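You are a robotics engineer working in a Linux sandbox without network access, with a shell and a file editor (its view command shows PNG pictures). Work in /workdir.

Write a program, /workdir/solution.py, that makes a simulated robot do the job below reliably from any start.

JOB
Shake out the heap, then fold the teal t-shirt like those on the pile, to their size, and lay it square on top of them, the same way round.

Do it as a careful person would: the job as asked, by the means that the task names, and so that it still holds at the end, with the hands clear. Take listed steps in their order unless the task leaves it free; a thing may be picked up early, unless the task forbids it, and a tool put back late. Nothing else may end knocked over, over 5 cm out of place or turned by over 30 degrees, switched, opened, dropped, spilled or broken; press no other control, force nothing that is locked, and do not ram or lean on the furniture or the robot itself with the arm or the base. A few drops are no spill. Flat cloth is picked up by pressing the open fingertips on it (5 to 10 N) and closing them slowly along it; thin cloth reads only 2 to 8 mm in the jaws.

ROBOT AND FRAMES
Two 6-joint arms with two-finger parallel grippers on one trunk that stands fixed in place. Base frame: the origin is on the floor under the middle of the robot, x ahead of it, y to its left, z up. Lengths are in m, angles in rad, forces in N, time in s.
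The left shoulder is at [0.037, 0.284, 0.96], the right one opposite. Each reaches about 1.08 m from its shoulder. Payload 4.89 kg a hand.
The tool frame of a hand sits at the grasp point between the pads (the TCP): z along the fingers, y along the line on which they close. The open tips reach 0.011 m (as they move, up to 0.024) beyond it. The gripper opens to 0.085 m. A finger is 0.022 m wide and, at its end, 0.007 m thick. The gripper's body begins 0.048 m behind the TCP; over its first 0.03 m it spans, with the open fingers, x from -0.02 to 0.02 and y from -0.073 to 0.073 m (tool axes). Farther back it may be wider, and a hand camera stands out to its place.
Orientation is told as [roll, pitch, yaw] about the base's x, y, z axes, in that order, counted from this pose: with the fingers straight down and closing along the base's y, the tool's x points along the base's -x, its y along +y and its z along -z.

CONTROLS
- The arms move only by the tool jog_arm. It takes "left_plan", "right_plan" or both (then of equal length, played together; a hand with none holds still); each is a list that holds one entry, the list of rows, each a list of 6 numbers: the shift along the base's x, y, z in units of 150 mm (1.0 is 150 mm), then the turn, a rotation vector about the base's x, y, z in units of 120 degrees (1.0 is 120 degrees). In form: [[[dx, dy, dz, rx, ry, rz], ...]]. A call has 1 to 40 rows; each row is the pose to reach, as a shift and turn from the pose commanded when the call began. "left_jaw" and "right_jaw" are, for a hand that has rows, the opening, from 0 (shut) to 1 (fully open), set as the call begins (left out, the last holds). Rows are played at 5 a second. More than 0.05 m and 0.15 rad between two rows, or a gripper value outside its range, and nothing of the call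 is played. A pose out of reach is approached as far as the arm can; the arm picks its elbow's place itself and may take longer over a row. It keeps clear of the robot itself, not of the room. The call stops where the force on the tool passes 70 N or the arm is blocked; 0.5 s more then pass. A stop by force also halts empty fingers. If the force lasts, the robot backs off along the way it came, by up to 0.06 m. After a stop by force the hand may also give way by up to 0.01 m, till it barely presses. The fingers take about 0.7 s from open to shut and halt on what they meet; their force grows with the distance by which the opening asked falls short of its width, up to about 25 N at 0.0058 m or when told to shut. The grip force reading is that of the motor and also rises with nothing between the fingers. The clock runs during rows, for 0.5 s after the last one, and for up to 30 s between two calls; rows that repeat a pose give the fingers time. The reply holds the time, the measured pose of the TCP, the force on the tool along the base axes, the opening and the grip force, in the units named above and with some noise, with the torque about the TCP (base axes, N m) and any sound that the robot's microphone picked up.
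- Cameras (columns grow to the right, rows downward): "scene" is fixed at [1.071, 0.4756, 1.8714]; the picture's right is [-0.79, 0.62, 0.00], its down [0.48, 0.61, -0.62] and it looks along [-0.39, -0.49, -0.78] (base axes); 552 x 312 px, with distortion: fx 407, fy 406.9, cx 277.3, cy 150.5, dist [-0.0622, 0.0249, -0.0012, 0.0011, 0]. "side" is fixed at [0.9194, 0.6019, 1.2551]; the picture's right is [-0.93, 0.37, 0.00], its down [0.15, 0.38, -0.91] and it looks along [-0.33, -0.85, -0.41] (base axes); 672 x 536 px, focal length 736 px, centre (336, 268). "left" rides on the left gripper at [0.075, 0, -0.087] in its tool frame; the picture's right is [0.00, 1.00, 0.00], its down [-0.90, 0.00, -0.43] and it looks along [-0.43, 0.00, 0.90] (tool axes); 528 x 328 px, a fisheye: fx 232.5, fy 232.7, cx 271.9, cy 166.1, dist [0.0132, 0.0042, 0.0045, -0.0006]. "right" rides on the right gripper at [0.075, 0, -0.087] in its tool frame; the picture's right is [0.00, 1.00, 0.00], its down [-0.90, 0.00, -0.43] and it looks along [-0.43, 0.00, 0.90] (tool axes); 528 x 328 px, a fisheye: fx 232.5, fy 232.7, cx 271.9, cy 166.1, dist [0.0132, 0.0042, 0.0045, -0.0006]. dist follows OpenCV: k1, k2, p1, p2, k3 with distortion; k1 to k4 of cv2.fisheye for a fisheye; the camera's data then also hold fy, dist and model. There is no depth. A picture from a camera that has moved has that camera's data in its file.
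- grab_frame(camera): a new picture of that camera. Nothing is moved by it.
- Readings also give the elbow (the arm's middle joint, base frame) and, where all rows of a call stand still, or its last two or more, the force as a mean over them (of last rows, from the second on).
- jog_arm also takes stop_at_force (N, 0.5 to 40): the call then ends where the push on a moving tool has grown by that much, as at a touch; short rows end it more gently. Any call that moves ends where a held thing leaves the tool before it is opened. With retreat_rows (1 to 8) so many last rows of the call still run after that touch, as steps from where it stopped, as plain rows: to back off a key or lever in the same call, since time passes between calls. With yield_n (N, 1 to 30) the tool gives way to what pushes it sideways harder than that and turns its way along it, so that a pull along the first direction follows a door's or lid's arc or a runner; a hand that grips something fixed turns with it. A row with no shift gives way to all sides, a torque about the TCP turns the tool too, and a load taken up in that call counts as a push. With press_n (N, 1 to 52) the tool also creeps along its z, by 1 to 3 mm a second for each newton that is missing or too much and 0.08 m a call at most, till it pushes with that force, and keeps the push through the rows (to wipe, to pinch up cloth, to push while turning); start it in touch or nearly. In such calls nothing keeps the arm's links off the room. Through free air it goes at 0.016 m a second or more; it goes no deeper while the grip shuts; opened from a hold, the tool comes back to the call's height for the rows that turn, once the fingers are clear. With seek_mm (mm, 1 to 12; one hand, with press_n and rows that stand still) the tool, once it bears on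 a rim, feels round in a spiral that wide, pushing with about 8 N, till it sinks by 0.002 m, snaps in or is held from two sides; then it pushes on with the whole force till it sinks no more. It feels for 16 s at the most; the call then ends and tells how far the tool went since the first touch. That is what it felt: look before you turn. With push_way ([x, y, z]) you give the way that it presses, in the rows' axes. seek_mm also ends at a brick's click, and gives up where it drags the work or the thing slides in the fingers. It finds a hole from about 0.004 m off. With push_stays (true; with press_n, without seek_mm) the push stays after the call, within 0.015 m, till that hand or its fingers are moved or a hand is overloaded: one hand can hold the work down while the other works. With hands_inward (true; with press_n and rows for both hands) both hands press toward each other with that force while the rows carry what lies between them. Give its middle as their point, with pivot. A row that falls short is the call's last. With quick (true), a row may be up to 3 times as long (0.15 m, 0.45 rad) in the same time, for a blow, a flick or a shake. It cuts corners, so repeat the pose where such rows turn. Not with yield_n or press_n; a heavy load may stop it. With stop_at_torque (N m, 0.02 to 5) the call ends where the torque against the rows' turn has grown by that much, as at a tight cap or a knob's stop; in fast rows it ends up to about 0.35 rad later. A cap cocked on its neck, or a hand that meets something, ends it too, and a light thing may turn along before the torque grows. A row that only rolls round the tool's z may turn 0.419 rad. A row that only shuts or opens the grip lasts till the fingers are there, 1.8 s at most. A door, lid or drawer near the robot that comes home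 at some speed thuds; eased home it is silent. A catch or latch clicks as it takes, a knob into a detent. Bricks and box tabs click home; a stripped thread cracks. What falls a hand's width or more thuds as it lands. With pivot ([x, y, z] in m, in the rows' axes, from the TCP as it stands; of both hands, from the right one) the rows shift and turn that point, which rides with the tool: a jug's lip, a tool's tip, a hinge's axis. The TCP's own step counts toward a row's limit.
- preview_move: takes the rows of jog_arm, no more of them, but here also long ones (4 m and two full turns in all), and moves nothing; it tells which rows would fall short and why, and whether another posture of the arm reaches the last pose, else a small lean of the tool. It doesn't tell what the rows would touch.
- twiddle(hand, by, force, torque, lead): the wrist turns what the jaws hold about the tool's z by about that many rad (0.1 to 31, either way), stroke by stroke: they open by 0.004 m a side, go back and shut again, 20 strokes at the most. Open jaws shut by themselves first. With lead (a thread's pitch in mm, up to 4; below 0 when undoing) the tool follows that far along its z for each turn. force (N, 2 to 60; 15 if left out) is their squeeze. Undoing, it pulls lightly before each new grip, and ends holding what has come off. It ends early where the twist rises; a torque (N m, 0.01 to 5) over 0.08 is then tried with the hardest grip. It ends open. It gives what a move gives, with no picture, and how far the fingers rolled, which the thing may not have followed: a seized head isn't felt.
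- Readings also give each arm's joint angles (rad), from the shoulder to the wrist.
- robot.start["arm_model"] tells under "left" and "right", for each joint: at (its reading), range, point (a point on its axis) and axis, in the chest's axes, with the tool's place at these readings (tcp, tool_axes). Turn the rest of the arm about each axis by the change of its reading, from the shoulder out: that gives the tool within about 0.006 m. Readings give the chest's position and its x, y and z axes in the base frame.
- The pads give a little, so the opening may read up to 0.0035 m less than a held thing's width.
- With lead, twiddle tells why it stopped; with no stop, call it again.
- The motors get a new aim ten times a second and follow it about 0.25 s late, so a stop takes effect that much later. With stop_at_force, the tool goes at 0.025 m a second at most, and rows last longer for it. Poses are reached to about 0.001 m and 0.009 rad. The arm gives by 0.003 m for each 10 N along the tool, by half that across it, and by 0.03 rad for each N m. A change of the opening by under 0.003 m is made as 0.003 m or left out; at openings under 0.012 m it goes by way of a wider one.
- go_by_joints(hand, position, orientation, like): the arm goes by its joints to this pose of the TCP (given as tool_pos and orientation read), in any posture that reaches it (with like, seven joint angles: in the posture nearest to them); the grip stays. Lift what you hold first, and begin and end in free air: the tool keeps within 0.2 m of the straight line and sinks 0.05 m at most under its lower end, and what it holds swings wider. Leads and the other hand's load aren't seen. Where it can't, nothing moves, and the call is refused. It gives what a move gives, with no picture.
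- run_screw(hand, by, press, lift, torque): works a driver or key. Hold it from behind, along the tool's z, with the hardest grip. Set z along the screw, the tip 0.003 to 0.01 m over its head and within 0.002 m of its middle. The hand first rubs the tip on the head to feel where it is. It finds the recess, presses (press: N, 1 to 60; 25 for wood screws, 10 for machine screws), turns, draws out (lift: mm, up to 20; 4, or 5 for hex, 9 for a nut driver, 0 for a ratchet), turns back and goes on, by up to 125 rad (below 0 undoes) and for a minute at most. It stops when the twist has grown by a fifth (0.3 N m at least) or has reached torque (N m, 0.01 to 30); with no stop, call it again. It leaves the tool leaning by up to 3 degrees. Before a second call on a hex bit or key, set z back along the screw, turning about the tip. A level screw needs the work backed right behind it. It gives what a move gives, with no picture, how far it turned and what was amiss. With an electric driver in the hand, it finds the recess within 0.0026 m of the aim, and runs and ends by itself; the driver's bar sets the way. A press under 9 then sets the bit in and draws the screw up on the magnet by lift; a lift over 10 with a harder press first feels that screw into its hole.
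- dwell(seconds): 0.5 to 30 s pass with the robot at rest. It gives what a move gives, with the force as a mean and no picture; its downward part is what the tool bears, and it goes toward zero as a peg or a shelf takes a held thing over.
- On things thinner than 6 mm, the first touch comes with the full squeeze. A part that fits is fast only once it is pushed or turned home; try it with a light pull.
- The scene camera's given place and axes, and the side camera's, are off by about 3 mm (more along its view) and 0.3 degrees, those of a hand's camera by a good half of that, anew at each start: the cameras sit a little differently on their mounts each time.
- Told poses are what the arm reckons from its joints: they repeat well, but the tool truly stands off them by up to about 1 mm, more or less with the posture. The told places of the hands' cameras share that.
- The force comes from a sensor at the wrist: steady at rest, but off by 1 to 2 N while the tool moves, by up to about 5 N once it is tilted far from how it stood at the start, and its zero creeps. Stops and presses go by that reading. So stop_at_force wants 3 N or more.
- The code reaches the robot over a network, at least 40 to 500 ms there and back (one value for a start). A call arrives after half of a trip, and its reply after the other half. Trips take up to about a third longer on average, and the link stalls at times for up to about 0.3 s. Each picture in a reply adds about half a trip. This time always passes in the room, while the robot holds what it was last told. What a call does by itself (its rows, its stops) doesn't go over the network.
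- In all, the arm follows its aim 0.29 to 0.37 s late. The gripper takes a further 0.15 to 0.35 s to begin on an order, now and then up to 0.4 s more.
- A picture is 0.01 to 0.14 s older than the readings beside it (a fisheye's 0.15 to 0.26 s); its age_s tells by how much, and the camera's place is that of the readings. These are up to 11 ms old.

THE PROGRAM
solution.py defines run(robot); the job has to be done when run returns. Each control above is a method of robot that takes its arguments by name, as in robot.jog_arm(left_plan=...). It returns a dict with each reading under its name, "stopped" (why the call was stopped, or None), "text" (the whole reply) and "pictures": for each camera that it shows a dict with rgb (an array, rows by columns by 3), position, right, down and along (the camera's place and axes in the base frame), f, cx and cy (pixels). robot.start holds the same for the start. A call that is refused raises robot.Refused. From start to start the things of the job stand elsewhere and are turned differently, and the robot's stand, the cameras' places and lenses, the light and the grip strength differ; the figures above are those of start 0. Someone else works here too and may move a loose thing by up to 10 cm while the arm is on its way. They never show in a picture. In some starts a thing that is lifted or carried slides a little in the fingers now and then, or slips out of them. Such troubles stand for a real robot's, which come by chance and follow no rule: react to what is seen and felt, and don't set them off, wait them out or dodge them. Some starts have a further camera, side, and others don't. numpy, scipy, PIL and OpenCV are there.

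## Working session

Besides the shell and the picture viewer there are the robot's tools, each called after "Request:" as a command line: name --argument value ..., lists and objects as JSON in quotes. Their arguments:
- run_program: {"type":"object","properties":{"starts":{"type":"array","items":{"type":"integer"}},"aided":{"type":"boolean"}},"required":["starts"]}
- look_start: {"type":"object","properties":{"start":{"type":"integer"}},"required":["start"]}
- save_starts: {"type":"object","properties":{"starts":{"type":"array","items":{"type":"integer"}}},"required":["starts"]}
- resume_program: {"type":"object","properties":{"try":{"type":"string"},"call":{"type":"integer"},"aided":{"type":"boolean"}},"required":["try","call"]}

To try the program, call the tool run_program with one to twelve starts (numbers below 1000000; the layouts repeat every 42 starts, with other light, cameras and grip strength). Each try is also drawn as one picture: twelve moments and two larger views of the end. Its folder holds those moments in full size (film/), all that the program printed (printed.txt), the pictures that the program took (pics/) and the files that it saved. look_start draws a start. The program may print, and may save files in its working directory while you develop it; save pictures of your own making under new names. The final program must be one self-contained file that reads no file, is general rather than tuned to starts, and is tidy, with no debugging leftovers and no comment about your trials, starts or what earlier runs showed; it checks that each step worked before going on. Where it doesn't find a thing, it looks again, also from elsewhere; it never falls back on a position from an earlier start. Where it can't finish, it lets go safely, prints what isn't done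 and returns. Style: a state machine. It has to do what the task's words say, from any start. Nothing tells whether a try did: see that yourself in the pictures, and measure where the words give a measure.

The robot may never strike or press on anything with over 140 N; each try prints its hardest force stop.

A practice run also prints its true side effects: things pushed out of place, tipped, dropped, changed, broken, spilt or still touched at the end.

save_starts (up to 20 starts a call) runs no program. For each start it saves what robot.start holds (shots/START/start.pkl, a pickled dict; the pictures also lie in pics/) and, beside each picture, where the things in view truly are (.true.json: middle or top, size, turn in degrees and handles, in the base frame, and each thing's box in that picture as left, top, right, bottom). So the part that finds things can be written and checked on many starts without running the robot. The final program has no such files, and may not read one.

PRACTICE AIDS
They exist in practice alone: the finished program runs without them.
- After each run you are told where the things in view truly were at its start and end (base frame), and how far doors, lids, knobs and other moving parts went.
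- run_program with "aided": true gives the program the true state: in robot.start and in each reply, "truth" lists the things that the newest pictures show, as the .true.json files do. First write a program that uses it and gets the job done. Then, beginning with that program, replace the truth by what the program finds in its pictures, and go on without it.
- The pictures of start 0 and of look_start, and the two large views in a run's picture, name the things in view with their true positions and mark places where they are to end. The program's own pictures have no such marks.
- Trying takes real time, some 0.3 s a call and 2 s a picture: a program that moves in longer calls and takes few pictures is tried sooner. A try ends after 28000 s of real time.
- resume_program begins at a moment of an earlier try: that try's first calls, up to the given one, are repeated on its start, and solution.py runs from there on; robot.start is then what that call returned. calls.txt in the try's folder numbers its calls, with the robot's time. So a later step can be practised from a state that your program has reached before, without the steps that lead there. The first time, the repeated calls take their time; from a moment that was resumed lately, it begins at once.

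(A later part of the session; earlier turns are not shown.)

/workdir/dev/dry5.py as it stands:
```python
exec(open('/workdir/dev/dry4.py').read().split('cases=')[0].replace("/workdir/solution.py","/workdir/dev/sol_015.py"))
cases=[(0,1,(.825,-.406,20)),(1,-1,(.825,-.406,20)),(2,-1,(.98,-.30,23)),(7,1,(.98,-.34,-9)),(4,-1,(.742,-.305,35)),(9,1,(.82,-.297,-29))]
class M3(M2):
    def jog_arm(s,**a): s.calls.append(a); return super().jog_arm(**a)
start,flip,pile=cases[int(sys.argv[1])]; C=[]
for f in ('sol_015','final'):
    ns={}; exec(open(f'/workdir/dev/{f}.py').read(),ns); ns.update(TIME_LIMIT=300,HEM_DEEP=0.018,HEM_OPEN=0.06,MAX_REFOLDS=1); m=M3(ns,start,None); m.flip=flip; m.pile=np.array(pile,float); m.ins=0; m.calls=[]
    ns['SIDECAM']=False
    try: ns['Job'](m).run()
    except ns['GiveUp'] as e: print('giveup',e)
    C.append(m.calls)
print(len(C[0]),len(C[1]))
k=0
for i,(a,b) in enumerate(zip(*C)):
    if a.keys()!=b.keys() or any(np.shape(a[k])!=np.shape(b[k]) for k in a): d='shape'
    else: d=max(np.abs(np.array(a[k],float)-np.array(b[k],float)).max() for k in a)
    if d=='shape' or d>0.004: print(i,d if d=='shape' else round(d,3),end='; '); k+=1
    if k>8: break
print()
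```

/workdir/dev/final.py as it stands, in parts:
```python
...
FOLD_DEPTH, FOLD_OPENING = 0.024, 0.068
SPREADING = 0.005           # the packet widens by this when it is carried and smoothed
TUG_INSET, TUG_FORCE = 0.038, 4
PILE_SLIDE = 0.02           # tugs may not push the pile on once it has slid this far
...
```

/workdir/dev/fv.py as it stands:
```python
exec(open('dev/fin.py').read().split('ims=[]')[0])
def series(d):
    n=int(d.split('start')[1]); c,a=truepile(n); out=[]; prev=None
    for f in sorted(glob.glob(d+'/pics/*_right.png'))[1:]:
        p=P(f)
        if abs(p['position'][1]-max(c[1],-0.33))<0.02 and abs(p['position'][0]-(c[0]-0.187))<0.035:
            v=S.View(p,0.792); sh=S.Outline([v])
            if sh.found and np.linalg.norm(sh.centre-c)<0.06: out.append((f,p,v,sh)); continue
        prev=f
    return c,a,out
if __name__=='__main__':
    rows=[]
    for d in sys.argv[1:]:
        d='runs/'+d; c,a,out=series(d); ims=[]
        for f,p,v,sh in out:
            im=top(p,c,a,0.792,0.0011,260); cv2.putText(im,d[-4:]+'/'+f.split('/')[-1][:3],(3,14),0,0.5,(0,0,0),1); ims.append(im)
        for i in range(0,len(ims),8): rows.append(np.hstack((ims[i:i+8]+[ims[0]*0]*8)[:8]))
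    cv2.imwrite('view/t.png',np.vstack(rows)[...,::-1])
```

```bash
cd /workdir && sed -n 500,860p solution.py
```

```text
        light = np.log(view.rgb.sum(-1) + 0.05)
        seams = np.maximum(blurred(light, 4) - blurred(light, 1), 0)[top]
        along, aside = frame(axis) @ (self.cells - self.centre).T / [[self.length], [self.width]]
        zone = (abs(aside) < 0.28) & (abs(along) > 0.15) & (abs(along) < 0.42)
        self.collar = axis * math.copysign(1, np.sum(seams[zone] ** 2 * np.sign(along[zone])))
        self.centre += 0.004 * self.collar      # the collar's points are too thin to show
        self.shape = sampled(top, self.centre + PATCH @ frame(self.collar) - GRID[0, 0])

    def shift_to(self, centre, collar):
        self.cells = centre + (self.cells - self.centre) @ frame(self.collar).T @ frame(collar)
        self.centre, self.collar = centre, collar

    def follow(self, view, edge):
        """Finds the pile under the shirt, from the rim and the bare table that show; tells how far it has slid."""
        hidden = grown(binary_fill_holes(view.teal), 2) | view.coloured
        evidence = np.where(view.tinted(self.tint), 1, np.where(hidden, 0, -1)) * (view.clear & (GRID[..., 0] > edge))
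        distance = np.linalg.norm(GRID - self.centre, axis=-1)
        fits = []
        for spin in np.linspace(-0.2, 0.2, 21):
            collar = way(heading(self.collar) + spin)
            stencil = sampled(self.shape, PATCH @ frame(collar).T - PATCH[0, 0])
            score = cv2.filter2D(evidence.astype(np.float32), -1, stencil.astype(np.float32))
            score = np.where(distance < 0.13, score - 8000 * distance - 500 * abs(spin), -np.inf)
            fits.append((score.max(), GRID.reshape(-1, 2)[np.argmax(score)], collar))
        _, centre, collar = max(fits, key=lambda fit: fit[0])
        slide = centre - self.centre
        self.shift_to(centre, collar)
        return slide


class Laid:
    """The folded shirt on the pile, measured against it."""

    def __init__(self, view, shirt, pile):
        self.shirt, self.pile = shirt, pile
        self.block = Block(shirt, pile.collar)
        self.own = own = Block(shirt, shirt.long_axis(pile.collar))
        offsets = np.percentile((shirt.cells - pile.centre) @ frame(pile.collar).T, [0.05, 99.95], axis=0)
        self.offset = abs(offsets * [[-1], [1]] - [pile.length / 2, pile.width / 2]).max()
        # Creases show as narrow shadows on the chest.
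        plain = ~grown(~(shirt.mask & view.teal), 2) & ~grown(shirt.emblem, 4)
        light = np.log(view.rgb.sum(-1) + 0.02)
        wide, fine = (blurred(light * plain, cells) / (blurred(plain, cells) + 1e-6) for cells in (5, 1))
        along, off = GRID @ own.ahead, abs(GRID @ own.aside - own.middle)
        chest = plain & (along > own.back + 0.018) & (along < own.front - 0.062) & (off < own.width / 2 - 0.015)
        self.shade = np.maximum(wide - fine, 0) * chest
        self.crease = np.percentile(self.shade[chest], 99) if chest.sum() > 200 else math.inf

    def corner_tug(self, end, side, width, least=0.0):
        """Where to press, and how far to draw, to bring a corner onto the pile's."""
        block, centre = self.block, self.pile.centre
        rim = block.side_at(block.front - 0.06 if end > 0 else block.back + 0.045, side)
        off = rim - TUG_INSET * side
        edge = block.front if end > 0 else block.back_at(off)
        short = (block.length + self.pile.length) / 4 - end * (edge - centre @ block.ahead)
        narrow = max(block.width, width) / 2 - side * (rim - centre @ block.aside)
        return (block.at(edge - 0.058 if end > 0 else edge + 0.021, off),
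                block.at(end * np.clip(1.15 * short, least, 0.022), side * np.clip(1.15 * narrow, 0, 0.02)))

    def crease_tugs(self):
        """A tug on either side of the deepest crease, away from it."""
        own = self.own
        spot = GRID.reshape(-1, 2)[np.argmax(blurred(self.shade ** 2, 3))]
        near = np.linalg.norm(GRID - spot, axis=-1) < 0.025
        normal = np.linalg.eigh(np.cov(GRID[near].T, aweights=self.shade[near] ** 2 + 1e-9))[1][:, 0]
        tugs = []
        for out in sorted((normal, -normal), key=lambda out: out @ (self.shirt.centre - self.pile.centre)):
            place = spot + 0.05 * out
            tugs.append((own.at(np.clip(place @ own.ahead, own.back + 0.022, own.front - 0.055),
                                np.clip(place @ own.aside, own.right + 0.026, own.left - 0.026)), 0.014 * out))
        return tugs

    def faults(self):
        """In what the shirt is not yet like those under it."""
        own, pile = self.own, self.pile
        fold = [own.back_at(off) for off in np.linspace(own.right + 0.02, own.left - 0.02, 9)]
        uneven = max(np.ptp(fold), *np.ptp(own.sides, axis=0))
        emblem = GRID[self.shirt.emblem].mean(0) if area(self.shirt.emblem) > 0.003 else None
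        front_up = (emblem is not None and abs(emblem @ own.aside - own.middle) < 0.013
                    and emblem @ own.ahead < own.back + own.length / 2)
        sized = -0.012 < own.length - pile.length < 0.025 and abs(own.width - pile.width) < 0.018
        checks = {
            "its edges are off the pile's": self.offset > 0.018,
            "its size is not the pile's": not sized,
            "it is not square": abs(swing(pile.collar, own.ahead)) > 0.11 or uneven > 0.021,
            "something sticks out": own.bulge > 0.012,
            "it is creased": self.crease > 0.125,
            "its front is not in the middle on top": not front_up}
        return [fault for fault, found in checks.items() if found]


# The job

class Job:
    def __init__(self, robot):
        self.rig = Rig(robot)
        self.table = 0.75           # a guess for the first look, till it is felt
        self.edge = None            # where the table begins
        self.pile = self.pile_top = None
        self.obstacle = None        # the pile's side toward the place of work
        self.slid = np.zeros(2)     # how far the pile has gone along with the tugs
        self.shirt = self.flank = self.crease = self.block = self.free_end = self.tugs = None
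        self.held = set()           # the hands that hold the shirt
        self.released = []          # where they last let go of it
        self.shaken = self.collar_left = False
        self.setbacks = self.stringings = self.hangs = self.regrips = 0
        self.tidyings = self.smoothings = self.refolds = 0

    @property
    def middle(self):
        """The middle line of the place of work: clear of the pile, and with the hem within reach of both hands."""
        if self.obstacle is None:
            return 0.12
        room, least = (0.32, 0.125) if self.collar_left else (0.275, 0.0)
        return float(np.clip(self.obstacle[:, 1].max() + room, least, 0.2))

    @property
    def pile_height(self):
        return self.pile_top - self.table

    # Moving and gripping

    def above(self, xy, height):
        return np.array([xy[0], xy[1], self.table + height])

    def risen(self, hand, height=0.1):
        tip = self.rig.tip[hand]
        return self.above(tip, max(height, tip[2] - self.table)), None

    def shifted(self, hand, shift):
        return self.rig.tip[hand] + shift, None

    def parked(self, hand):
        return self.above([0.62, SIDE[hand] * 0.33 + self.middle / 2], 0.38), upright()

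    def check(self, arrived=True):
        if any(self.rig.width(h) < HOLDING for h in self.held):
            raise Setback("the shirt left the fingers")
        if not arrived:
            raise Setback("a hand stopped short")

    def move(self, goals, jaw=None, **options):
        self.check(self.rig.move(goals, jaw, **options))

    def feel(self, hand, xy, height):
        """Height of the surface under a place, by touch."""
        rig = self.rig
        self.move({hand: [(self.above(xy, height), rig.arm[hand].pinch_turn(self.above(xy, 0), [0, 1]))]}, {hand: 0})
        for _ in range(10):
            rig.stand([hand], 12, press_n=6)
            if rig.force(hand)[2] > 3.5:
                level = rig.tip[hand][2]
                self.move({hand: [self.shifted(hand, 0.08 * UP)]})
                return level + 0.0015
        raise GiveUp("no surface was felt under the hand")

    def pinch(self, grips, opening=0.04, thickness=0.005, park=(), settle=3, force=6):
        """Presses open fingertips on the cloth at each hand's place and turn, and closes them."""
        rig = self.rig
        goals = {h: [self.risen(h, thickness + 0.09), (self.above(xy, thickness + 0.08), R),
                     (self.above(xy, thickness), R)] for h, (xy, R) in grips.items()}
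        goals.update({h: [self.risen(h), self.parked(h), self.parked(h)] for h in park})
        self.move(goals, {h: opening for h in grips})
        rig.stand(grips, settle, press_n=force)
        rig.stand(grips, 1, {h: 0 for h in grips}, press_n=force)
        if any(rig.width(h) < HOLDING for h in grips):
            self.let_go(grips)
            raise Setback("a pinch closed on nothing")
        self.held |= set(grips)

    def let_go(self, hands, opening=0.045):
        self.released = [self.rig.tip[h][:2] for h in hands if h in self.held]
        self.held -= set(hands)
        self.rig.stand(hands, 1, {h: opening for h in hands})

    def regrip(self, least, height):
        """Lets go and looks again if the fingers hold too few layers; tells whether it did."""
        if self.regrips >= MAX_REGRIPS or all(self.rig.width(h) >= least for h in self.held):
            return False
        self.regrips += 1
        self.let_go(HANDS, 0.06)
        self.block = self.look_at_folds(height, self.block.ahead)
        return True

    def gap_to_pile(self, xy):
        gaps = (self.pile.cells if self.obstacle is None else self.obstacle) - xy
        return gaps[np.argmin(np.linalg.norm(gaps, axis=1))]

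    def corner_grip(self, hand, corner, out):
        """Place and turn for pinching a corner that points a given way; None if out of reach or too near the pile."""
        xy = corner - 0.006 * out
        gap = self.gap_to_pile(xy)
        if np.linalg.norm(gap) < 0.032:
            return None
        R = self.rig.arm[hand].pinch_turn(self.above(xy, 0), across(gap) if np.linalg.norm(gap) < 0.058 else out)
        return None if R is None else (xy, R)

    def side_grips(self, flank):
        """The hand for a flank's sleeve, the grips on sleeve and hem, and the sleeve grip's place on the shirt."""
        sleeve_hand, hem_hand = HANDS if flank.tip[1] > flank.hem[1] else HANDS[::-1]
        hem_grip = flank.hem[0] > self.edge - 0.005 and self.corner_grip(hem_hand, flank.hem, flank.hem_way)
        for steps in range(30 if hem_grip else 0):
            corner, out = flank.shoulder(steps)
            sleeve_grip = corner[0] > self.edge - 0.002 and self.corner_grip(sleeve_hand, corner, out)
            if sleeve_grip:
                spot = SLEEVE_TIP + steps * STEP * unit(NECK_POINT - SLEEVE_TIP)
                return sleeve_hand, {sleeve_hand: sleeve_grip, hem_hand: hem_grip}, spot
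        return None

    def shake(self, stroke):
        rig = self.rig
        poses = {h: [(rig.tip[h] + np.array(stroke) * k, rig.R[h]) for k in (1, 1, 0, 0) * 2] for h in self.held}
        self.check(rig.play(poses, quick=True))
        self.shaken = True

    def lay_line(self):
        """Shakes the shirt in the left hand and draws it out along the table; its outline, still held."""
        start = np.array([self.edge + 0.19, max(0.0, self.middle - 0.09)])
        path = [(self.above(start + shift, height), upright())
                for shift, height in (([0, 0], 0.47), ([0.01, 0.19], 0.29), ([0.02, 0.38], 0.13), ([0.02, 0.52], 0.05))]
        watch = [(None, None)] * 3 + [self.viewpoint(self.edge + 0.1, start[1] - 0.03)]
        for _ in range(3):
            self.move({"left": [self.risen("left", 0.15), (self.above(start, 0.6), upright())],
                       "right": [self.parked("right")] * 2})
            self.shake([0, 0, -0.11])
            self.move({"left": path, "right": watch}, {"right": 0.06}, step=0.04, hold=1)
            line = Outline([View(self.rig.picture("right"), self.table + 0.005)])
            if line.found and area(line.mask & (GRID[..., 0] < self.edge)) < 0.002:
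                return line
        raise Setback("the shirt does not come to lie behind the hand")

    def hang(self, aims):
        """Lifts the shirt by both hands in front of the table, draws it out toward the aims and shakes it."""
        rig = self.rig
        line, span = rig.tip["left"] - rig.tip["right"], aims["left"] - aims["right"]
        centre = (aims["left"] + aims["right"]) / 2
        share = min(1, (np.linalg.norm(line) - 0.005) / np.linalg.norm(span))
        yaws = {h: np.clip(heading(-rig.R[h][:2, 0]) + swing(line[:2], span[:2]), -2.2, 2.2) for h in HANDS}
        self.move({h: [self.shifted(h, [-0.02, 0, 0.12]), (centre + SIDE[h] * share * span / 2, upright(yaws[h]))]
                   for h in HANDS})
        if share < 0.98:
            taut = not rig.move({h: [(aims[h], None)] for h in HANDS}, step=0.004, stop_at_force=3)
            self.check()
            if taut:
                self.move({h: [self.shifted(h, -SIDE[h] * 0.006 * unit(span))] for h in HANDS})
        self.shake([-0.12, 0, 0])

    def fold_over(self, feet, toward, flaps, end_height, pitch):
        """Carries each held flap over its foot on the crease and lets it fall on the other side."""
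        goals = {}
        for h, foot in feet.items():
            flap, tilted = flaps[h], lean(-toward, pitch) @ self.rig.R[h]
            goals[h] = [(self.above(foot - 0.55 * flap * toward, 0.66 * flap + 0.01), None),
                        (self.above(foot, 0.84 * flap + 0.008), None),
                        (self.above(foot + 0.55 * flap * toward, 0.6 * flap + 0.015), tilted),
                        (self.above(foot + (flap - 0.4 * end_height) * toward, end_height), tilted)]
        self.move(goals, step=0.033)
        self.let_go(list(feet))

    def laying_turn(self, hanging, pitch, tip):
        """The right hand's turn over the pile, pitched toward the collar and rolled clear of the wall; its roll."""
        collar = self.pile.collar
        for roll in np.arange(0, 0.9, 0.03):
            R = lean(collar, pitch) @ lean(-across(collar), roll) @ hanging
            if self.rig.arm["right"].joints(tip, R[:, 2])[1][:, 1].min() > WALL_SIDE:
                break
        return R, roll

    # Looking

    def viewpoint(self, x, y):
        return self.above([x, y], 0.46), lean([1, 0], 0.15) @ upright()

    def pictures(self, places):
        goals = {h: [self.risen(h), self.viewpoint(*xy)] for h, xy in places.items()}
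        self.move(goals, {h: 0.06 for h in places}, hold=1)
        return [self.rig.picture(h) for h in places]

    def look(self, height=0.005):
        """The shirt's outline, from the usual place or else from others."""
        for x, y in ((0.70, self.middle), (0.78, -0.17), (0.78, 0.3), (0.6, 0.05)):
            pictures = self.pictures({h: (x, y + SIDE[h] * 0.145) for h in HANDS})
            views = [View(picture, self.table + height) for picture in pictures]
            self.edge = self.edge or table_edge(views)
            self.shirt = Outline(views)
            if self.shirt.found and self.edge:
                pile = largest(views[1].others(self.edge) & (GRID[..., 1] < 0.05))
                if area(pile) > 0.003:
                    self.obstacle = GRID[pile]
                return self.shirt
        raise GiveUp("the teal shirt is nowhere to be seen on the table")

    def look_at_folds(self, height, ahead):
        shirt = self.look(height)
        return Block(shirt, shirt.long_axis(ahead))

    def find_pile(self):
        """Looks at the pile from straight above: where it was last seen, or else all over the table."""
        height = (self.pile_top or self.table + 0.04) - 0.005
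        places = [self.pile.centre] if self.pile else []
        for place in places + [(0.86, -0.3), (1.0, -0.3), (0.86, 0.0), (0.86, 0.3)]:
            for _ in range(3):
                hand = "right" if place[1] < 0.1 else "left"
                picture, = self.pictures({hand: (place[0] - 0.1, max(place[1], -0.33))})
                pile = Pile(View(picture, height), self.edge)
                if not pile.found:
                    break
                if pile.whole and np.linalg.norm(pile.centre - place) < 0.05:
                    self.pile = pile
                    return
                place = pile.centre
        raise GiveUp("the pile is nowhere to be seen")

    def watch_pile(self):
        """Looks with the free hand whether the pile still lies where it was seen."""
        known = self.pile
        picture, = self.pictures({"left": (0.62, known.centre[1] + 0.36)})
        pile = Pile(View(picture, self.pile_top - 0.005), self.edge)
        if pile.found and abs(pile.length - known.length) < 0.025 and abs(pile.width - known.width) < 0.025:
            collar = pile.collar * np.sign(pile.collar @ known.collar)
            if np.linalg.norm(pile.centre - known.centre) > 0.02 or abs(swing(collar, known.collar)) > 0.12:
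                known.shift_to(pile.centre, collar)

    # Planning

    def first_crease(self, near, far):
        """Where to fold the near side of a shirt that lies flat; None if it is not flat enough."""
        collar = near.collar()
        if collar is None or near.sense == far.sense:
            return None
        axis = collar - (near.hem + far.hem) / 2
        out = unit(across(axis) * np.sign(axis[1]))
        flat = (min(near.side, far.side) > 0.228 and np.linalg.norm(axis) > 0.4 and out[0] < -0.9
                and (near.hem - far.hem) @ out > 0.272
                and min((near.armpit - collar) @ out, (collar - far.armpit) @ out) > 0.143)
        return (out, collar @ out + (self.pile.width - SPREADING) / 2, False) if flat else None

    def second_crease(self, flank):
        """Where to fold the open side of a shirt whose other side is folded in well; None if it is not."""
        collar = flank.collar()
        if collar is None:
            return None
        inward, first, length = self.shirt.straight_edge(np.array([np.sign(collar[0] - flank.armpit[0]), 0.0]))
        neck, armpit, hem = (first - point @ inward for point in (collar, flank.armpit, flank.hem))
        size, width = np.ptp(self.shirt.cells @ across(inward)), self.pile.width - SPREADING
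        good = (length > 0.33 and 0.41 < size < 0.47 and flank.side > 0.228 and abs(neck - width / 2) < 0.018
                and armpit - neck > 0.143 and hem - width > 0.025)
        return (-inward, np.clip(2 * neck, width - 0.001, width + 0.005) - first, True) if good else None

    def next_tip(self):
        """The tip to shake the shirt by, a sleeve if one shows and not where it was last held; None if out of reach."""
        shirt = self.shirt
        allowed = (shirt.points[:, 0] > self.edge + 0.002) & (shirt.distances(self.rig.arm["left"].base[:2]) < 0.99)
        allowed &= [np.linalg.norm(self.gap_to_pile(point)) > 0.045 for point in shirt.points]
        if not allowed.any() or shirt.centre[1] < self.middle - 0.27:
            return None
        wishes = [shirt.distances(place) > 0.1 for place in self.released]
        if self.shaken and self.flank:
            wishes.append(shirt.distances(self.flank.tip) < 0.03)
        for wish in wishes:
            if (allowed & wish).any():
```

```bash
cd /workdir && sed -n 860,1168p solution.py
```

```text
            if (allowed & wish).any():
                allowed &= wish
        # Each further time another side of the shirt is favoured, so that the same lay does not come back.
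        origin = shirt.centre + 0.015 * min(self.stringings, 6) * way(2.4 * self.stringings)
        tip, out = shirt.tip(origin, allowed)
        inset = 0 if self.shaken else 0.012 * (1 + self.setbacks)
        return tip - inset * out, out

    def next_tugs(self, laid):
        """First the fold is drawn flat, then the corner that is most out of place, then the creases."""
        if self.tidyings >= MAX_TIDYINGS or math.isinf(laid.crease):
            return []
        if self.tidyings == 0:
            return [laid.corner_tug(-1, side, self.block.width, 0.014) for side in (1, -1)]
        tugs = [laid.corner_tug(end, side, self.block.width) for end in (1, -1) for side in (1, -1)]
        tug = max(tugs, key=lambda tug: np.linalg.norm(tug[1]))
        length = np.linalg.norm(tug[1])
        if laid.crease > 0.085 and self.smoothings < MAX_SMOOTHINGS and length < 0.015:
            self.smoothings += 1
            return laid.crease_tugs()
        return [tug] if length > 0.01 else []

    # States

    def survey(self):
        """Finds the heap and the pile, and feels how high the table and the pile are."""
        heap = self.look(0.01)
        self.table = self.feel("left", (self.edge + 0.1, heap.cells[:, 1].max() + 0.15), 0.05)
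        self.find_pile()
        self.pile_top = self.feel("right", self.pile.centre, 0.08)
        self.edge = None            # to be seen anew at the height that was felt
        return self.inspect

    def inspect(self):
        """Decides from the shirt's outline what it needs next."""
        if self.rig.last["t"] > TIME_LIMIT:
            raise GiveUp("the shirt would not come to lie flat in time")
        shirt = self.look()
        flanks = [flank for flank in shirt.flanks() if flank.misfit < 3]
        self.flank = flanks[0] if flanks else None
        if not self.shaken:
            return self.string_out
        flanks = sorted((f for f in flanks if f.misfit < 1.85 and f.side > 0.208), key=lambda f: f.armpit[0])
        if flanks and area(shirt.emblem) < 1e-4:
            self.crease = self.first_crease(*flanks[:2]) if len(flanks) > 1 else self.second_crease(flanks[0])
            if self.crease and self.side_grips(flanks[0]):
                self.flank = flanks[0]
                return self.fold_side
        for flank in flanks:
            if shirt.area > 0.078 and self.hangs < MAX_HANGS and self.side_grips(flank):
                self.flank = flank
                self.hangs += 1 if flank.side > 0.232 and len(flanks) > 1 else 1.5
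                return self.hang_by_side
        return self.string_out

    def string_out(self):
        """Shakes the shirt by one tip after another, till it trails a far corner."""
        self.hangs, self.collar_left = 0, False
        tip = self.next_tip()
        if tip is None:
            return self.fetch
        self.stringings += 1
        for enough in (0.398, 0.38, 0.35, 0.3):
            grip = self.corner_grip("left", *tip)
            if not grip:
                raise Setback("the shirt's tip is out of reach")
            thickness, settle = (0.005, 3) if self.shaken else (0.02, 6)
            self.pinch({"left": grip}, thickness=thickness, park=["right"], settle=settle)
            line = self.lay_line()
            hand = self.rig.tip["left"][:2]
            tip = line.tip(hand, (line.points[:, 1] < hand[1] - 0.08) & (line.points[:, 0] > self.edge + 0.01))
            self.free_end = self.corner_grip("right", *tip)
            if self.free_end and np.linalg.norm(tip[0] - hand) > enough:
                return self.spread
            self.let_go(["left"])
        raise Setback("the shirt stays bunched")

    def fetch(self):
        """Brings the shirt from the right of the table to the place of work."""
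        shirt = self.shirt
        tip = shirt.tip(shirt.centre + [0, -2.0], shirt.points[:, 0] > self.edge + 0.015)[0]
        xy = (shirt.centre + tip) / 2
        R = self.rig.arm["right"].pinch_turn(self.above(xy, 0), [0, 1])
        if R is None:
            raise GiveUp("the shirt lies out of reach")
        on_pile = np.linalg.norm(self.pile.cells - xy, axis=1).min() < 0.03
        self.pinch({"right": (xy, R)}, 0.05, 0.03 + on_pile * self.pile_height, park=["left"], settle=8, force=4)
        return self.put_down

    def spread(self):
        """Holds the shirt by two opposite corners and drags it onto the table, which bares a sleeve."""
        rig = self.rig
        self.pinch({"right": self.free_end})
        reach = min(0.53, np.linalg.norm(rig.tip["left"] - rig.tip["right"]) + 0.06)
        self.hang({h: self.above([self.edge - 0.1, self.middle + 0.04 + SIDE[h] * reach / 2], 0.36) for h in HANDS})
        self.move({h: [(self.above([self.edge + x, rig.tip[h][1]], height), None)
                       for x, height in ((-0.08, 0.1), (0.33, 0.05), (0.36, 0.025))] for h in HANDS})
        self.let_go(HANDS)
        return self.inspect

    def hang_by_side(self):
        """Shakes the shirt by one side and drags it flat onto the table, that side first, which turns it over."""
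        rig = self.rig
        sleeve_hand, grips, spot = self.side_grips(self.flank)
        hem_hand = HANDS[sleeve_hand == "left"]
        self.collar_left = sleeve_hand == "left"
        off = {sleeve_hand: spot[0] - 0.026, hem_hand: HEM_CORNER[0] - 0.013}
        aside = {sleeve_hand: 0.212 - spot[1], hem_hand: 0.21}
        self.pinch(grips)
        self.hang({h: self.above([self.edge - 0.1, self.middle + SIDE[h] * aside[h]], 0.2 + off[h]) for h in HANDS})
        y = {h: rig.tip[h][1] for h in HANDS}
        centre = min(self.edge + 0.25, *(rig.arm[h].farthest(y[h], self.table + 0.05) - off[h] for h in HANDS))
        goals = {}
        for h in HANDS:
            end = rig.arm[h].skimming(self.above([centre + off[h], y[h]], 0.015), rig.R[h])
            end[0] -= lifted_by(end[2] - self.table)
            goals[h] = [(self.above([self.edge - 0.24 + off[h], y[h]], 0.09), None),
                        (end + [-0.07, 0, 0.015], None), (end, None)]
        self.move(goals)
        self.let_go(HANDS)
        return self.inspect

    def fold_side(self):
        """Folds one side in; the near side is first drawn to the table's edge, to bring the far one within reach."""
        out, crease, last = self.crease
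        sleeve_hand, grips, _ = self.side_grips(self.flank)
        flaps = {h: max(0.038, grips[h][0] @ out - crease - (0.014 if h == sleeve_hand else 0.008)) for h in HANDS}
        feet = {h: grips[h][0] - flaps[h] * out for h in HANDS}
        self.pinch(grips)
        if out[0] < 0:
            along = self.shirt.cells @ across(-out)
            shift = self.middle - (along.min() + along.max()) / 2
            feet = {h: np.array([self.edge + 0.03, feet[h] @ across(-out) + shift]) for h in HANDS}
            out = np.array([-1.0, 0])
            self.move({h: [self.shifted(h, [-0.01, 0, 0.018]), (self.above(feet[h] + flaps[h] * out, 0.02), None)]
                       for h in HANDS}, step=0.035)
        self.fold_over(feet, -out, flaps, 0.032, 0.5)
        if not last:
            return self.inspect
        self.block = strip = self.look_at_folds(0.008, np.array([0, SIDE[sleeve_hand]]))
        if not -0.022 < strip.width - self.pile.width < 0.016 or strip.bulge > 0.02 or strip.length < 0.4:
            raise Setback("the side folds are uneven")
        self.regrips = 0
        return self.fold_in_half

    def fold_in_half(self):
        """Lays the hem up to the collar."""
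        strip = self.block
        near, far = sorted((1, -1), key=lambda side: side * strip.aside[0])
        crease = strip.front - self.pile.length - 0.008
        grips, feet, flaps = {}, {}, {}
        for hand, side, tilt in (("left", far, 0.0), ("right", near, 0.5)):
            rim = strip.left if side > 0 else strip.right
            along = strip.back_at(rim - 0.03 * side) + HEM_DEPTH + 0.004 * self.regrips
            off = strip.side_at(along + 0.008, side) - 0.022 * side
            grips[hand] = strip.at(along, off), lean([1, 0], tilt) @ lean(strip.ahead, 0.12) @ upright()
            feet[hand], flaps[hand] = strip.at(crease, rim - 0.016 * side), crease - along - 0.01
        self.pinch(grips, HEM_OPENING + 0.008 * self.regrips, 0.008, settle=6, force=8)
        if self.regrip(HEM_HOLDING, 0.008):
            return self.fold_in_half
        self.fold_over(feet, strip.ahead, flaps, 0.04, 0.27)
        self.move({h: [self.shifted(h, [0, 0, 0.04]), self.shifted(h, [0, SIDE[h] * 0.09, 0.11])] for h in HANDS})
        self.block = packet = self.look_at_folds(0.015, strip.ahead)
        if (abs(packet.length - self.pile.length) > 0.025 or abs(packet.width - self.pile.width) > 0.02
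                or packet.bulge > 0.018):
            raise Setback("the last fold is uneven")
        self.regrips = 0
        return self.place

    def place(self):
        """Lifts the packet by its fold and draws it onto the pile collar first, which turns it front up."""
        packet = self.block
        self.move({"left": [self.parked("left")]})
        self.find_pile()
        pile, arm = self.pile, self.rig.arm["right"]
        for pitch in (0.9, 0.8, 0.65):
            roll = self.laying_turn(upright(), pitch, self.above(pile.centre - 0.14 * pile.collar, self.pile_height))[1]
            if roll < 0.2:
                break
        off = np.mean(packet.sides[:3])
        xy = packet.at(packet.back_at(off) + FOLD_DEPTH + 0.003 * self.regrips, off)
        square = lean(packet.aside, 0.6 * roll) @ upright(heading(packet.aside * np.sign(packet.aside[0])))
        self.pinch({"right": (xy, lean(packet.ahead, 0.12) @ square)}, FOLD_OPENING + 0.006 * self.regrips, 0.012,
                   settle=8, force=9)
        if self.regrip(FOLD_HOLDING, 0.015):
            return self.place
        hanging = packet.length - 0.028 - 0.008 * self.regrips

        def pose(back, height, tilt):
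            """The hand so far back from where the collar is to lie, and so high over the pile."""
            aim = pile.centre + (packet.length / 2 + 0.02 - back) * pile.collar + 0.02 * roll * across(pile.collar)
            tip = self.above(aim, self.pile_height + height)
            return tip, self.laying_turn(turn(UP, swing(-packet.ahead, pile.collar)) @ square, tilt, tip)[0]

        for start in np.linspace(-0.03, 0.06, 10):
            tip = pose(start, hanging, 0)[0]
            if tip[0] <= arm.farthest(tip[1], tip[2]):
                break
        lift = [(self.above(xy + share * hanging * packet.ahead, height), None)
                for share, height in ((0.15, 0.4 * hanging), (0.5, 0.8 * hanging), (0.75, hanging + 0.05))]
        self.move({"right": lift + [pose(start, hanging + 0.06, 0.3)]}, step=0.035)
        self.watch_pile()
        self.move({"right": [pose(start, hanging + 0.005, 0.3), pose(0.3 * hanging, 0.77 * hanging, 0.6 * pitch),
                             pose(0.65 * hanging, 0.45 * hanging, 0.8 * pitch), pose(hanging, 0.025, pitch)]},
                  step=0.025, hold=1)
        self.let_go(["right"], 0.03)
        self.move({"right": [pose(hanging + 0.04, 0.035, pitch), pose(hanging + 0.05, 0.13, pitch)],
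                   "left": [self.parked("left")] * 2})
        self.tidyings = self.smoothings = 0
        return self.verify

    def verify(self):
        """Measures the shirt against the pile and decides whether it is done, needs tidying or folding anew."""
        pile = self.pile
        picture, = self.pictures({"right": (pile.centre[0] - 0.08, max(pile.centre[1], -0.33))})
        view = View(picture, self.pile_top + 0.012)
        self.shirt = Outline([view])
        self.slid += pile.follow(View(picture, self.pile_top - 0.005), self.edge)
        if not self.shirt.found or np.linalg.norm(self.shirt.centre - pile.centre) > 0.1:
            raise Setback("the shirt is not on the pile")
        laid = Laid(view, self.shirt, pile)
        self.tugs = [(place, shift) for place, shift in self.next_tugs(laid)
                     if np.linalg.norm(self.slid) < PILE_SLIDE or shift @ self.slid < 0]
        if self.tugs:
            return self.tidy
        faults = " and ".join(laid.faults())
        if not faults:
            print(f"Done: the shirt is folded to {laid.own.length:.3f} x {laid.own.width:.3f} m on a pile of "
                  f"{pile.length:.3f} x {pile.width:.3f} m, within {laid.offset:.3f} m of its edges.")
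            return None
        if self.refolds >= MAX_REFOLDS or self.rig.last["t"] > LAST_REFOLD_TIME:
            print(f"Not done: the shirt lies folded on the pile, but {faults}.")
            return None
        print(f"Folding the shirt anew, as {faults}.")
        return self.take_off

    def tidy(self):
        """Presses shut fingertips on the shirt and draws them outward."""
        rig = self.rig
        self.tidyings += 1
        press = {"press_n": TUG_FORCE, "push_way": [0, 0, -1]}
        for place, shift in self.tugs:
            tip = self.above(place, self.pile_height + 0.016)
            R = rig.arm["right"].pinch_turn(tip, across(self.pile.collar))
            if R is None:
                continue
            self.move({"right": [self.risen("right", 0.12), (tip + 0.06 * UP, R)]}, {"right": 0}, hold=2)
            self.move({"right": [(tip, R)]}, step=0.025)
            rig.stand(["right"], 3, **press)
            rig.move({"right": [self.shifted("right", np.r_[shift, 0])]}, step=0.008, **press)
            self.move({"right": [self.shifted("right", 0.06 * UP)]})
        return self.verify

    def take_off(self):
        """Picks a badly laid shirt off the pile by its upper layers, to fold it anew."""
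        R = self.rig.arm["right"].pinch_turn(self.above(self.shirt.centre, 0.05), self.pile.collar)
        if R is None:
            raise GiveUp("the shirt lies untidily on the pile, out of reach")
        self.refolds += 1
        self.pinch({"right": (self.shirt.centre, R)}, thickness=self.pile_height + 0.016, force=4)
        return self.put_down

    def put_down(self):
        """Lays down whatever is still held, on the place of work, and opens the hands."""
        rig = self.rig
        self.held = {h for h in self.held if rig.width(h) >= HOLDING}
        if len(self.held) == 1:
            hand, = self.held
            other = HANDS[hand == "left"]
            start = np.array([self.edge + 0.2, self.middle - SIDE[hand] * 0.06])
            self.move({hand: [self.risen(hand, 0.5), (self.above(start, 0.5), upright()),
                              (self.above(start + [0, SIDE[hand] * 0.17], 0.06), None)],
                       other: [self.risen(other), self.parked(other), (None, None)]}, {other: 0.045})
        elif self.held:
            shift = self.edge + 0.3 - max(rig.tip[h][0] for h in HANDS)
            self.move({h: [self.risen(h), (self.above(rig.tip[h][:2] + [shift, 0], 0.05), None)] for h in HANDS})
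        self.let_go(HANDS)
        return self.inspect if self.pile_top else self.survey

    def withdraw(self):
        """Leaves the job unfinished, with the shirt laid down and the hands clear."""
        try:
            self.put_down()
            self.move({h: [self.risen(h, 0.2), self.parked(h)] for h in HANDS})
        except (Setback, self.rig.robot.Refused) as trouble:
            print(f"The hands could not be withdrawn: {trouble}.")
        return None

    def run(self):
        state = self.survey
        while state:
            try:
                state = state()
            except GiveUp as reason:
                print(f"Not done: the shirt is not folded neatly on the pile; {reason}.")
                state = self.withdraw
            except (Setback, self.rig.robot.Refused) as setback:
                self.rig.sync(HANDS)
                self.setbacks += 1
                if self.setbacks <= MAX_SETBACKS:
                    print(f"Setback in {state.__name__}: {setback}.")
                    state = self.put_down
                else:
                    print(f"Not done: the shirt is not folded neatly on the pile; too many setbacks ({setback}).")
                    state = self.withdraw


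def run(robot):
    Job(robot).run()
```

```bash
cd /workdir && python3 - <<'EOF'
p='dev/final.py'
s=open(p).read()
def rep(a,b):
    global s
    assert s.count(a)==1,(a,s.count(a))
    s=s.replace(a,b)
rep("SPREADING = 0.005           # the packet widens by this when it is carried and smoothed\n","")
rep("collar @ out + (self.pile.width - SPREADING) / 2, False)","collar @ out + self.pile.width / 2, False)")
rep("self.pile.width - SPREADING\n","self.pile.width\n")
rep("np.clip(2 * neck, width - 0.001, width + 0.005)","np.clip(2 * neck, width - 0.001, width + 0.003)")
rep("if not -0.022 < strip.width - self.pile.width < 0.016 or","if not -0.019 < strip.width - self.pile.width < 0.016 or")
rep("sized = -0.012 < own.length - pile.length < 0.025 and abs(own.width - pile.width) < 0.018",
    "sized = -0.012 < own.length - pile.length < 0.025 and -0.015 < own.width - pile.width < 0.02")
open(p,'w').write(s)
EOF
grep -n SPREADING dev/final.py; diff dev/final.py dev/final_017.py; for i in 0 1; do python3 dev/dry5.py $i 2>&1 | tail -2; done; cp dev/final.py solution.py; cp dev/final.py dev/final_018.py
```

```text
47a48
> SPREADING = 0.005           # the packet widens by this when it is carried and smoothed
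579c580
<         sized = -0.012 < own.length - pile.length < 0.025 and -0.015 < own.width - pile.width < 0.02
---
>         sized = -0.012 < own.length - pile.length < 0.025 and abs(own.width - pile.width) < 0.018
834c835
<         return (out, collar @ out + self.pile.width / 2, False) if flat else None
---
>         return (out, collar @ out + (self.pile.width - SPREADING) / 2, False) if flat else None
843c844
<         size, width = np.ptp(self.shirt.cells @ across(inward)), self.pile.width
---
>         size, width = np.ptp(self.shirt.cells @ across(inward)), self.pile.width - SPREADING
846c847
<         return (-inward, np.clip(2 * neck, width - 0.001, width + 0.003) - first, True) if good else None
---
>         return (-inward, np.clip(2 * neck, width - 0.001, width + 0.005) - first, True) if good else None
999c1000
<         if not -0.019 < strip.width - self.pile.width < 0.016 or strip.bulge > 0.02 or strip.length < 0.4:
---
>         if not -0.022 < strip.width - self.pile.width < 0.016 or strip.bulge > 0.02 or strip.length < 0.4:
138 217
5 0.025; 6 0.007; 9 0.024; 15 0.124; 37 0.016; 38 0.033; 40 0.016; 44 0.034; 46 0.034; 
138 217
5 0.025; 6 0.007; 9 0.024; 15 0.124; 37 0.016; 38 0.033; 40 0.016; 44 0.042; 46 0.042; 
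```

Request:
run_program --starts '[3026,3031,3036,3037,3040,3041,3044,3049,3050,3051,3055,3057]'

```text
start 3026: the program ran to its end; ended at 349 s after 152 calls; force stops 0; side effects: none; picture: runs/018_start3026/film.png
truly, at the start (base frame, m): teal t-shirt middle [0.796, -0.017, 0.77], its own corners (two of the hem, then the upper outer ends) [[0.725, -0.025, 0.742], [0.78, -0.018, 0.741], [0.832, -0.119, 0.741], [0.736, 0.058, 0.741]], the middle of its top edge [0.883, -0.044, 0.744], 20% lying open; folded orange t-shirt middle [0.905, -0.29, 0.771], turned -99.0 degrees; folded blue t-shirt middle [0.915, -0.292, 0.75], turned -102.0 degrees
truly, at the end (base frame, m): teal t-shirt middle [0.892, -0.292, 0.795], its own corners (two of the hem, then the upper outer ends) [[1.017, -0.277, 0.789], [1.0, -0.366, 0.792], [0.92, -0.247, 0.798], [0.904, -0.343, 0.792]], the middle of its top edge [1.0, -0.295, 0.81], 27% lying open
Done: the shirt is folded to 0.220 x 0.184 m on a pile of 0.221 x 0.187 m, within 0.003 m of its edges.

start 3031: the program ran to its end; ended at 306 s after 147 calls; force stops 0; side effects: none; picture: runs/018_start3031/film.png
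truly, at the start (base frame, m): teal t-shirt middle [0.796, -0.017, 0.77], its own corners (two of the hem, then the upper outer ends) [[0.725, -0.025, 0.742], [0.78, -0.019, 0.741], [0.832, -0.119, 0.741], [0.736, 0.058, 0.741]], the middle of its top edge [0.883, -0.044, 0.744], 20% lying open
truly, at the end (base frame, m): teal t-shirt middle [0.968, -0.319, 0.795], its own corners (two of the hem, then the upper outer ends) [[1.061, -0.25, 0.798], [1.067, -0.278, 0.797], [0.963, -0.26, 0.795], [1.006, -0.354, 0.796]], the middle of its top edge [1.068, -0.281, 0.804], 26% lying open
Done: the shirt is folded to 0.223 x 0.182 m on a pile of 0.223 x 0.186 m, within 0.004 m of its edges.

start 3036: the program ran to its end; ended at 556 s after 262 calls; force stops 0; side effects: none; picture: runs/018_start3036/film.png
truly, at the start (base frame, m): teal t-shirt middle [0.778, -0.043, 0.77], its own corners (two of the hem, then the upper outer ends) [[0.849, -0.035, 0.742], [0.794, -0.041, 0.741], [0.742, 0.059, 0.741], [0.838, -0.118, 0.741]], the middle of its top edge [0.691, -0.016, 0.744], 20% lying open; folded orange t-shirt middle [0.936, -0.3, 0.771], turned -56.0 degrees; folded blue t-shirt middle [0.941, -0.295, 0.75], turned -59.0 degrees
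truly, at the end (base frame, m): teal t-shirt middle [0.927, -0.311, 0.795], its own corners (two of the hem, then the upper outer ends) [[0.981, -0.206, 0.791], [1.015, -0.279, 0.79], [0.948, -0.279, 0.794], [0.984, -0.33, 0.795]], the middle of its top edge [1.019, -0.252, 0.783], 26% lying open
Done: the shirt is folded to 0.221 x 0.180 m on a pile of 0.221 x 0.185 m, within 0.007 m of its edges.

start 3037: the program ran to its end; ended at 290 s after 139 calls; force stops 0; side effects: none; picture: runs/018_start3037/film.png
truly, at the start (base frame, m): teal t-shirt middle [0.778, -0.043, 0.77], its own corners (two of the hem, then the upper outer ends) [[0.849, -0.035, 0.742], [0.794, -0.041, 0.741], [0.742, 0.059, 0.741], [0.838, -0.118, 0.741]], the middle of its top edge [0.691, -0.016, 0.744], 20% lying open; folded orange t-shirt middle [0.875, -0.39, 0.771], turned -69.0 degrees; folded blue t-shirt middle [0.883, -0.382, 0.75], turned -71.0 degrees
truly, at the end (base frame, m): teal t-shirt middle [0.868, -0.391, 0.794], its own corners (two of the hem, then the upper outer ends) [[0.943, -0.271, 0.781], [0.973, -0.408, 0.785], [0.885, -0.335, 0.791], [0.885, -0.427, 0.793]], the middle of its top edge [0.971, -0.357, 0.784], 29% lying open
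Done: the shirt is folded to 0.216 x 0.201 m on a pile of 0.221 x 0.186 m, within 0.013 m of its edges.

start 3040: the program ran to its end; ended at 636 s after 278 calls; force stops 0; side effects: none; picture: runs/018_start3040/film.png
truly, at the start (base frame, m): teal t-shirt middle [0.778, -0.043, 0.77], its own corners (two of the hem, then the upper outer ends) [[0.849, -0.035, 0.742], [0.794, -0.041, 0.741], [0.742, 0.059, 0.741], [0.838, -0.118, 0.741]], the middle of its top edge [0.691, -0.016, 0.744], 20% lying open
truly, at the end (base frame, m): teal t-shirt middle [0.817, -0.415, 0.796], its own corners (two of the hem, then the upper outer ends) [[0.901, -0.35, 0.785], [0.911, -0.444, 0.794], [0.827, -0.368, 0.797], [0.858, -0.447, 0.799]], the middle of its top edge [0.925, -0.389, 0.784], 27% lying open
Folding the shirt anew, as its front is not in the middle on top.
Done: the shirt is folded to 0.220 x 0.179 m on a pile of 0.222 x 0.185 m, within 0.005 m of its edges.

start 3041: the program ran to its end; ended at 370 s after 160 calls; force stops 0; side effects: none; picture: runs/018_start3041/film.png
truly, at the start (base frame, m): teal t-shirt middle [0.796, -0.017, 0.77], its own corners (two of the hem, then the upper outer ends) [[0.725, -0.025, 0.742], [0.78, -0.018, 0.741], [0.832, -0.119, 0.741], [0.736, 0.058, 0.741]], the middle of its top edge [0.883, -0.044, 0.744], 20% lying open
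truly, at the end (base frame, m): teal t-shirt middle [0.874, -0.405, 0.794], its own corners (two of the hem, then the upper outer ends) [[0.966, -0.318, 0.79], [0.998, -0.437, 0.791], [0.882, -0.378, 0.799], [0.91, -0.438, 0.792]], the middle of its top edge [0.98, -0.374, 0.783], 28% lying open
Done: the shirt is folded to 0.222 x 0.196 m on a pile of 0.222 x 0.188 m, within 0.009 m of its edges.

start 3044: the program ran to its end; ended at 537 s after 209 calls; force stops 0; side effects: none; picture: runs/018_start3044/film.png
truly, at the start (base frame, m): teal t-shirt middle [0.796, -0.017, 0.77], its own corners (two of the hem, then the upper outer ends) [[0.725, -0.025, 0.742], [0.78, -0.019, 0.741], [0.832, -0.119, 0.741], [0.736, 0.058, 0.741]], the middle of its top edge [0.883, -0.044, 0.744], 20% lying open
truly, at the end (base frame, m): teal t-shirt middle [0.918, -0.36, 0.795], its own corners (two of the hem, then the upper outer ends) [[1.017, -0.274, 0.787], [1.042, -0.379, 0.785], [0.921, -0.3, 0.797], [0.936, -0.38, 0.8]], the middle of its top edge [1.022, -0.329, 0.798], 27% lying open
Done: the shirt is folded to 0.220 x 0.184 m on a pile of 0.220 x 0.186 m, within 0.002 m of its edges.

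start 3049: the program ran to its end; ended at 346 s after 175 calls; force stops 0; side effects: none; picture: runs/018_start3049/film.png
truly, at the start (base frame, m): teal t-shirt middle [0.778, -0.043, 0.77], its own corners (two of the hem, then the upper outer ends) [[0.849, -0.035, 0.742], [0.794, -0.041, 0.741], [0.742, 0.059, 0.741], [0.838, -0.118, 0.741]], the middle of its top edge [0.691, -0.016, 0.744], 20% lying open
truly, at the end (base frame, m): teal t-shirt middle [0.972, -0.352, 0.795], its own corners (two of the hem, then the upper outer ends) [[1.046, -0.281, 0.786], [1.075, -0.368, 0.784], [0.983, -0.3, 0.801], [0.99, -0.354, 0.787]], the middle of its top edge [1.073, -0.28, 0.781], 29% lying open
Done: the shirt is folded to 0.233 x 0.194 m on a pile of 0.223 x 0.187 m, within 0.008 m of its edges.

start 3050: the program ran to its end; ended at 322 s after 147 calls; force stops 0; side effects: none; picture: runs/018_start3050/film.png
truly, at the start (base frame, m): teal t-shirt middle [0.796, -0.017, 0.77], its own corners (two of the hem, then the upper outer ends) [[0.725, -0.025, 0.742], [0.78, -0.019, 0.741], [0.832, -0.119, 0.741], [0.736, 0.058, 0.741]], the middle of its top edge [0.883, -0.044, 0.744], 20% lying open; folded orange t-shirt middle [0.824, -0.407, 0.771], turned -70.0 degrees; folded blue t-shirt middle [0.833, -0.398, 0.75], turned -72.0 degrees
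truly, at the end (base frame, m): teal t-shirt middle [0.812, -0.416, 0.795], its own corners (two of the hem, then the upper outer ends) [[0.902, -0.355, 0.794], [0.927, -0.419, 0.791], [0.808, -0.374, 0.802], [0.857, -0.448, 0.795]], the middle of its top edge [0.905, -0.363, 0.794], 27% lying open
Done: the shirt is folded to 0.221 x 0.187 m on a pile of 0.220 x 0.184 m, within 0.007 m of its edges.

start 3051: the program ran to its end; ended at 281 s after 132 calls; force stops 0; side effects: none; picture: runs/018_start3051/film.png
truly, at the start (base frame, m): teal t-shirt middle [0.778, -0.043, 0.77], its own corners (two of the hem, then the upper outer ends) [[0.849, -0.035, 0.742], [0.794, -0.041, 0.741], [0.742, 0.059, 0.741], [0.838, -0.118, 0.741]], the middle of its top edge [0.691, -0.016, 0.744], 20% lying open; folded orange t-shirt middle [0.828, -0.281, 0.771], turned -79.0 degrees; folded blue t-shirt middle [0.839, -0.269, 0.75], turned -82.0 degrees
truly, at the end (base frame, m): teal t-shirt middle [0.822, -0.285, 0.795], its own corners (two of the hem, then the upper outer ends) [[0.921, -0.188, 0.782], [0.913, -0.307, 0.789], [0.846, -0.221, 0.8], [0.848, -0.329, 0.791]], the middle of its top edge [0.929, -0.251, 0.785], 28% lying open
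Done: the shirt is folded to 0.226 x 0.184 m on a pile of 0.222 x 0.187 m, within 0.005 m of its edges.

start 3055: the program ran to its end; ended at 284 s after 123 calls; force stops 0; side effects: none; picture: runs/018_start3055/film.png
truly, at the start (base frame, m): teal t-shirt middle [0.796, -0.017, 0.77], its own corners (two of the hem, then the upper outer ends) [[0.725, -0.025, 0.742], [0.78, -0.019, 0.741], [0.832, -0.119, 0.741], [0.736, 0.058, 0.741]], the middle of its top edge [0.883, -0.044, 0.744], 20% lying open
truly, at the end (base frame, m): teal t-shirt middle [0.899, -0.381, 0.797], its own corners (two of the hem, then the upper outer ends) [[1.022, -0.348, 0.79], [1.011, -0.448, 0.795], [0.931, -0.339, 0.8], [0.915, -0.439, 0.8]], the middle of its top edge [1.006, -0.38, 0.791], 26% lying open
Done: the shirt is folded to 0.223 x 0.183 m on a pile of 0.222 x 0.187 m, within 0.007 m of its edges.

start 3057: the program ran to its end; ended at 288 s after 132 calls; force stops 0; side effects: none; picture: runs/018_start3057/film.png
truly, at the start (base frame, m): teal t-shirt middle [0.778, -0.042, 0.77], its own corners (two of the hem, then the upper outer ends) [[0.849, -0.034, 0.742], [0.794, -0.041, 0.741], [0.742, 0.059, 0.741], [0.838, -0.118, 0.741]], the middle of its top edge [0.691, -0.016, 0.744], 20% lying open; folded orange t-shirt middle [0.773, -0.426, 0.771], turned -90.0 degrees; folded blue t-shirt middle [0.783, -0.423, 0.75], turned -92.0 degrees
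truly, at the end (base frame, m): teal t-shirt middle [0.763, -0.424, 0.796], its own corners (two of the hem, then the upper outer ends) [[0.871, -0.382, 0.794], [0.863, -0.451, 0.791], [0.789, -0.373, 0.8], [0.777, -0.468, 0.791]], the middle of its top edge [0.867, -0.418, 0.793], 25% lying open
Done: the shirt is folded to 0.217 x 0.179 m on a pile of 0.220 x 0.186 m, within 0.005 m of its edges.
```

```bash
cd /workdir && python3 dev/fin.py 018 2>&1 | tail -16; python3 dev/ws.py 018 2>&1 | tail -12
```

```text
3026 edges back,right,front,left mm [ 2  2 -9 -3] size diff -9 -5 yaw 1.4 bulge 3
3031 edges back,right,front,left mm [-5 -5 -2  2] size diff -7 -6 yaw 1.7 bulge 1
3036 edges back,right,front,left mm [  6   8 -12  -3] size diff -9 -10 yaw 6.6 bulge 1
3037 edges back,right,front,left mm [  2  10 -15  12] size diff -14 13 yaw 0.7 bulge 7
3040 edges back,right,front,left mm [ 15   8 -24 -14] size diff -10 -10 yaw 1.2 bulge 3
3041 edges back,right,front,left mm [ 4 14 -7  3] size diff -7 7 yaw -4.0 bulge 1
3044 edges back,right,front,left mm [-3 -2 -4 -2] size diff -10 -5 yaw -1.1 bulge 1
3049 edges back,right,front,left mm [1 3 4 3] size diff 3 4 yaw -0.0 bulge 2
3050 edges back,right,front,left mm [  4   8 -12  -4] size diff -9 -2 yaw 3.7 bulge 1
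3051 edges back,right,front,left mm [ 7  7 -8 -5] size diff -5 -6 yaw 3.7 bulge 2
3055 edges back,right,front,left mm [-3  8  0 -6] size diff -6 -6 yaw -3.1 bulge 4
3057 edges back,right,front,left mm [  2  -1 -15  -2] size diff -12 -10 yaw -0.8 bulge 7
3026 ........S180b5 P187x210 176/21 181/17 184/8
3031 ......S179b4 P188x204 173/7 177/8 181/9 182/5 183/8
3036 ..............S171b5 P177x207 174/16 173/9 172/11 176/15 179/8
3037 ....S174b4 P179x203 195/21 196/10 202/8 202/8 202/13 202/8
3040 ...S175b2 P179x206 180/14 185/16 186/16 185/12 185/13 192/9 190/9 ....S174b3 P177x209 175/12 177/11 176/10 179/6
3041 ........S182b5 P187x211 194/12 194/10 197/7 196/7
3044 .........S179b3 P182x205 168/33 176/11 182/10 184/7 184/8
3049 .....S191b3 P193x214 P189x214 P190x213 187/38 186/35 188/11 190/7 194/10 194/7 193/8
3050 ..S193b78 .....S179b7 P190x212 182/10 184/7 187/8
3051 .....S174b2 P180x212 174/9 177/7 179/9 182/6 183/6
3055 .......S182b4 P182x210 178/13 183/6
3057 ......S180b3 P184x204 164/15 176/12 179/8
```

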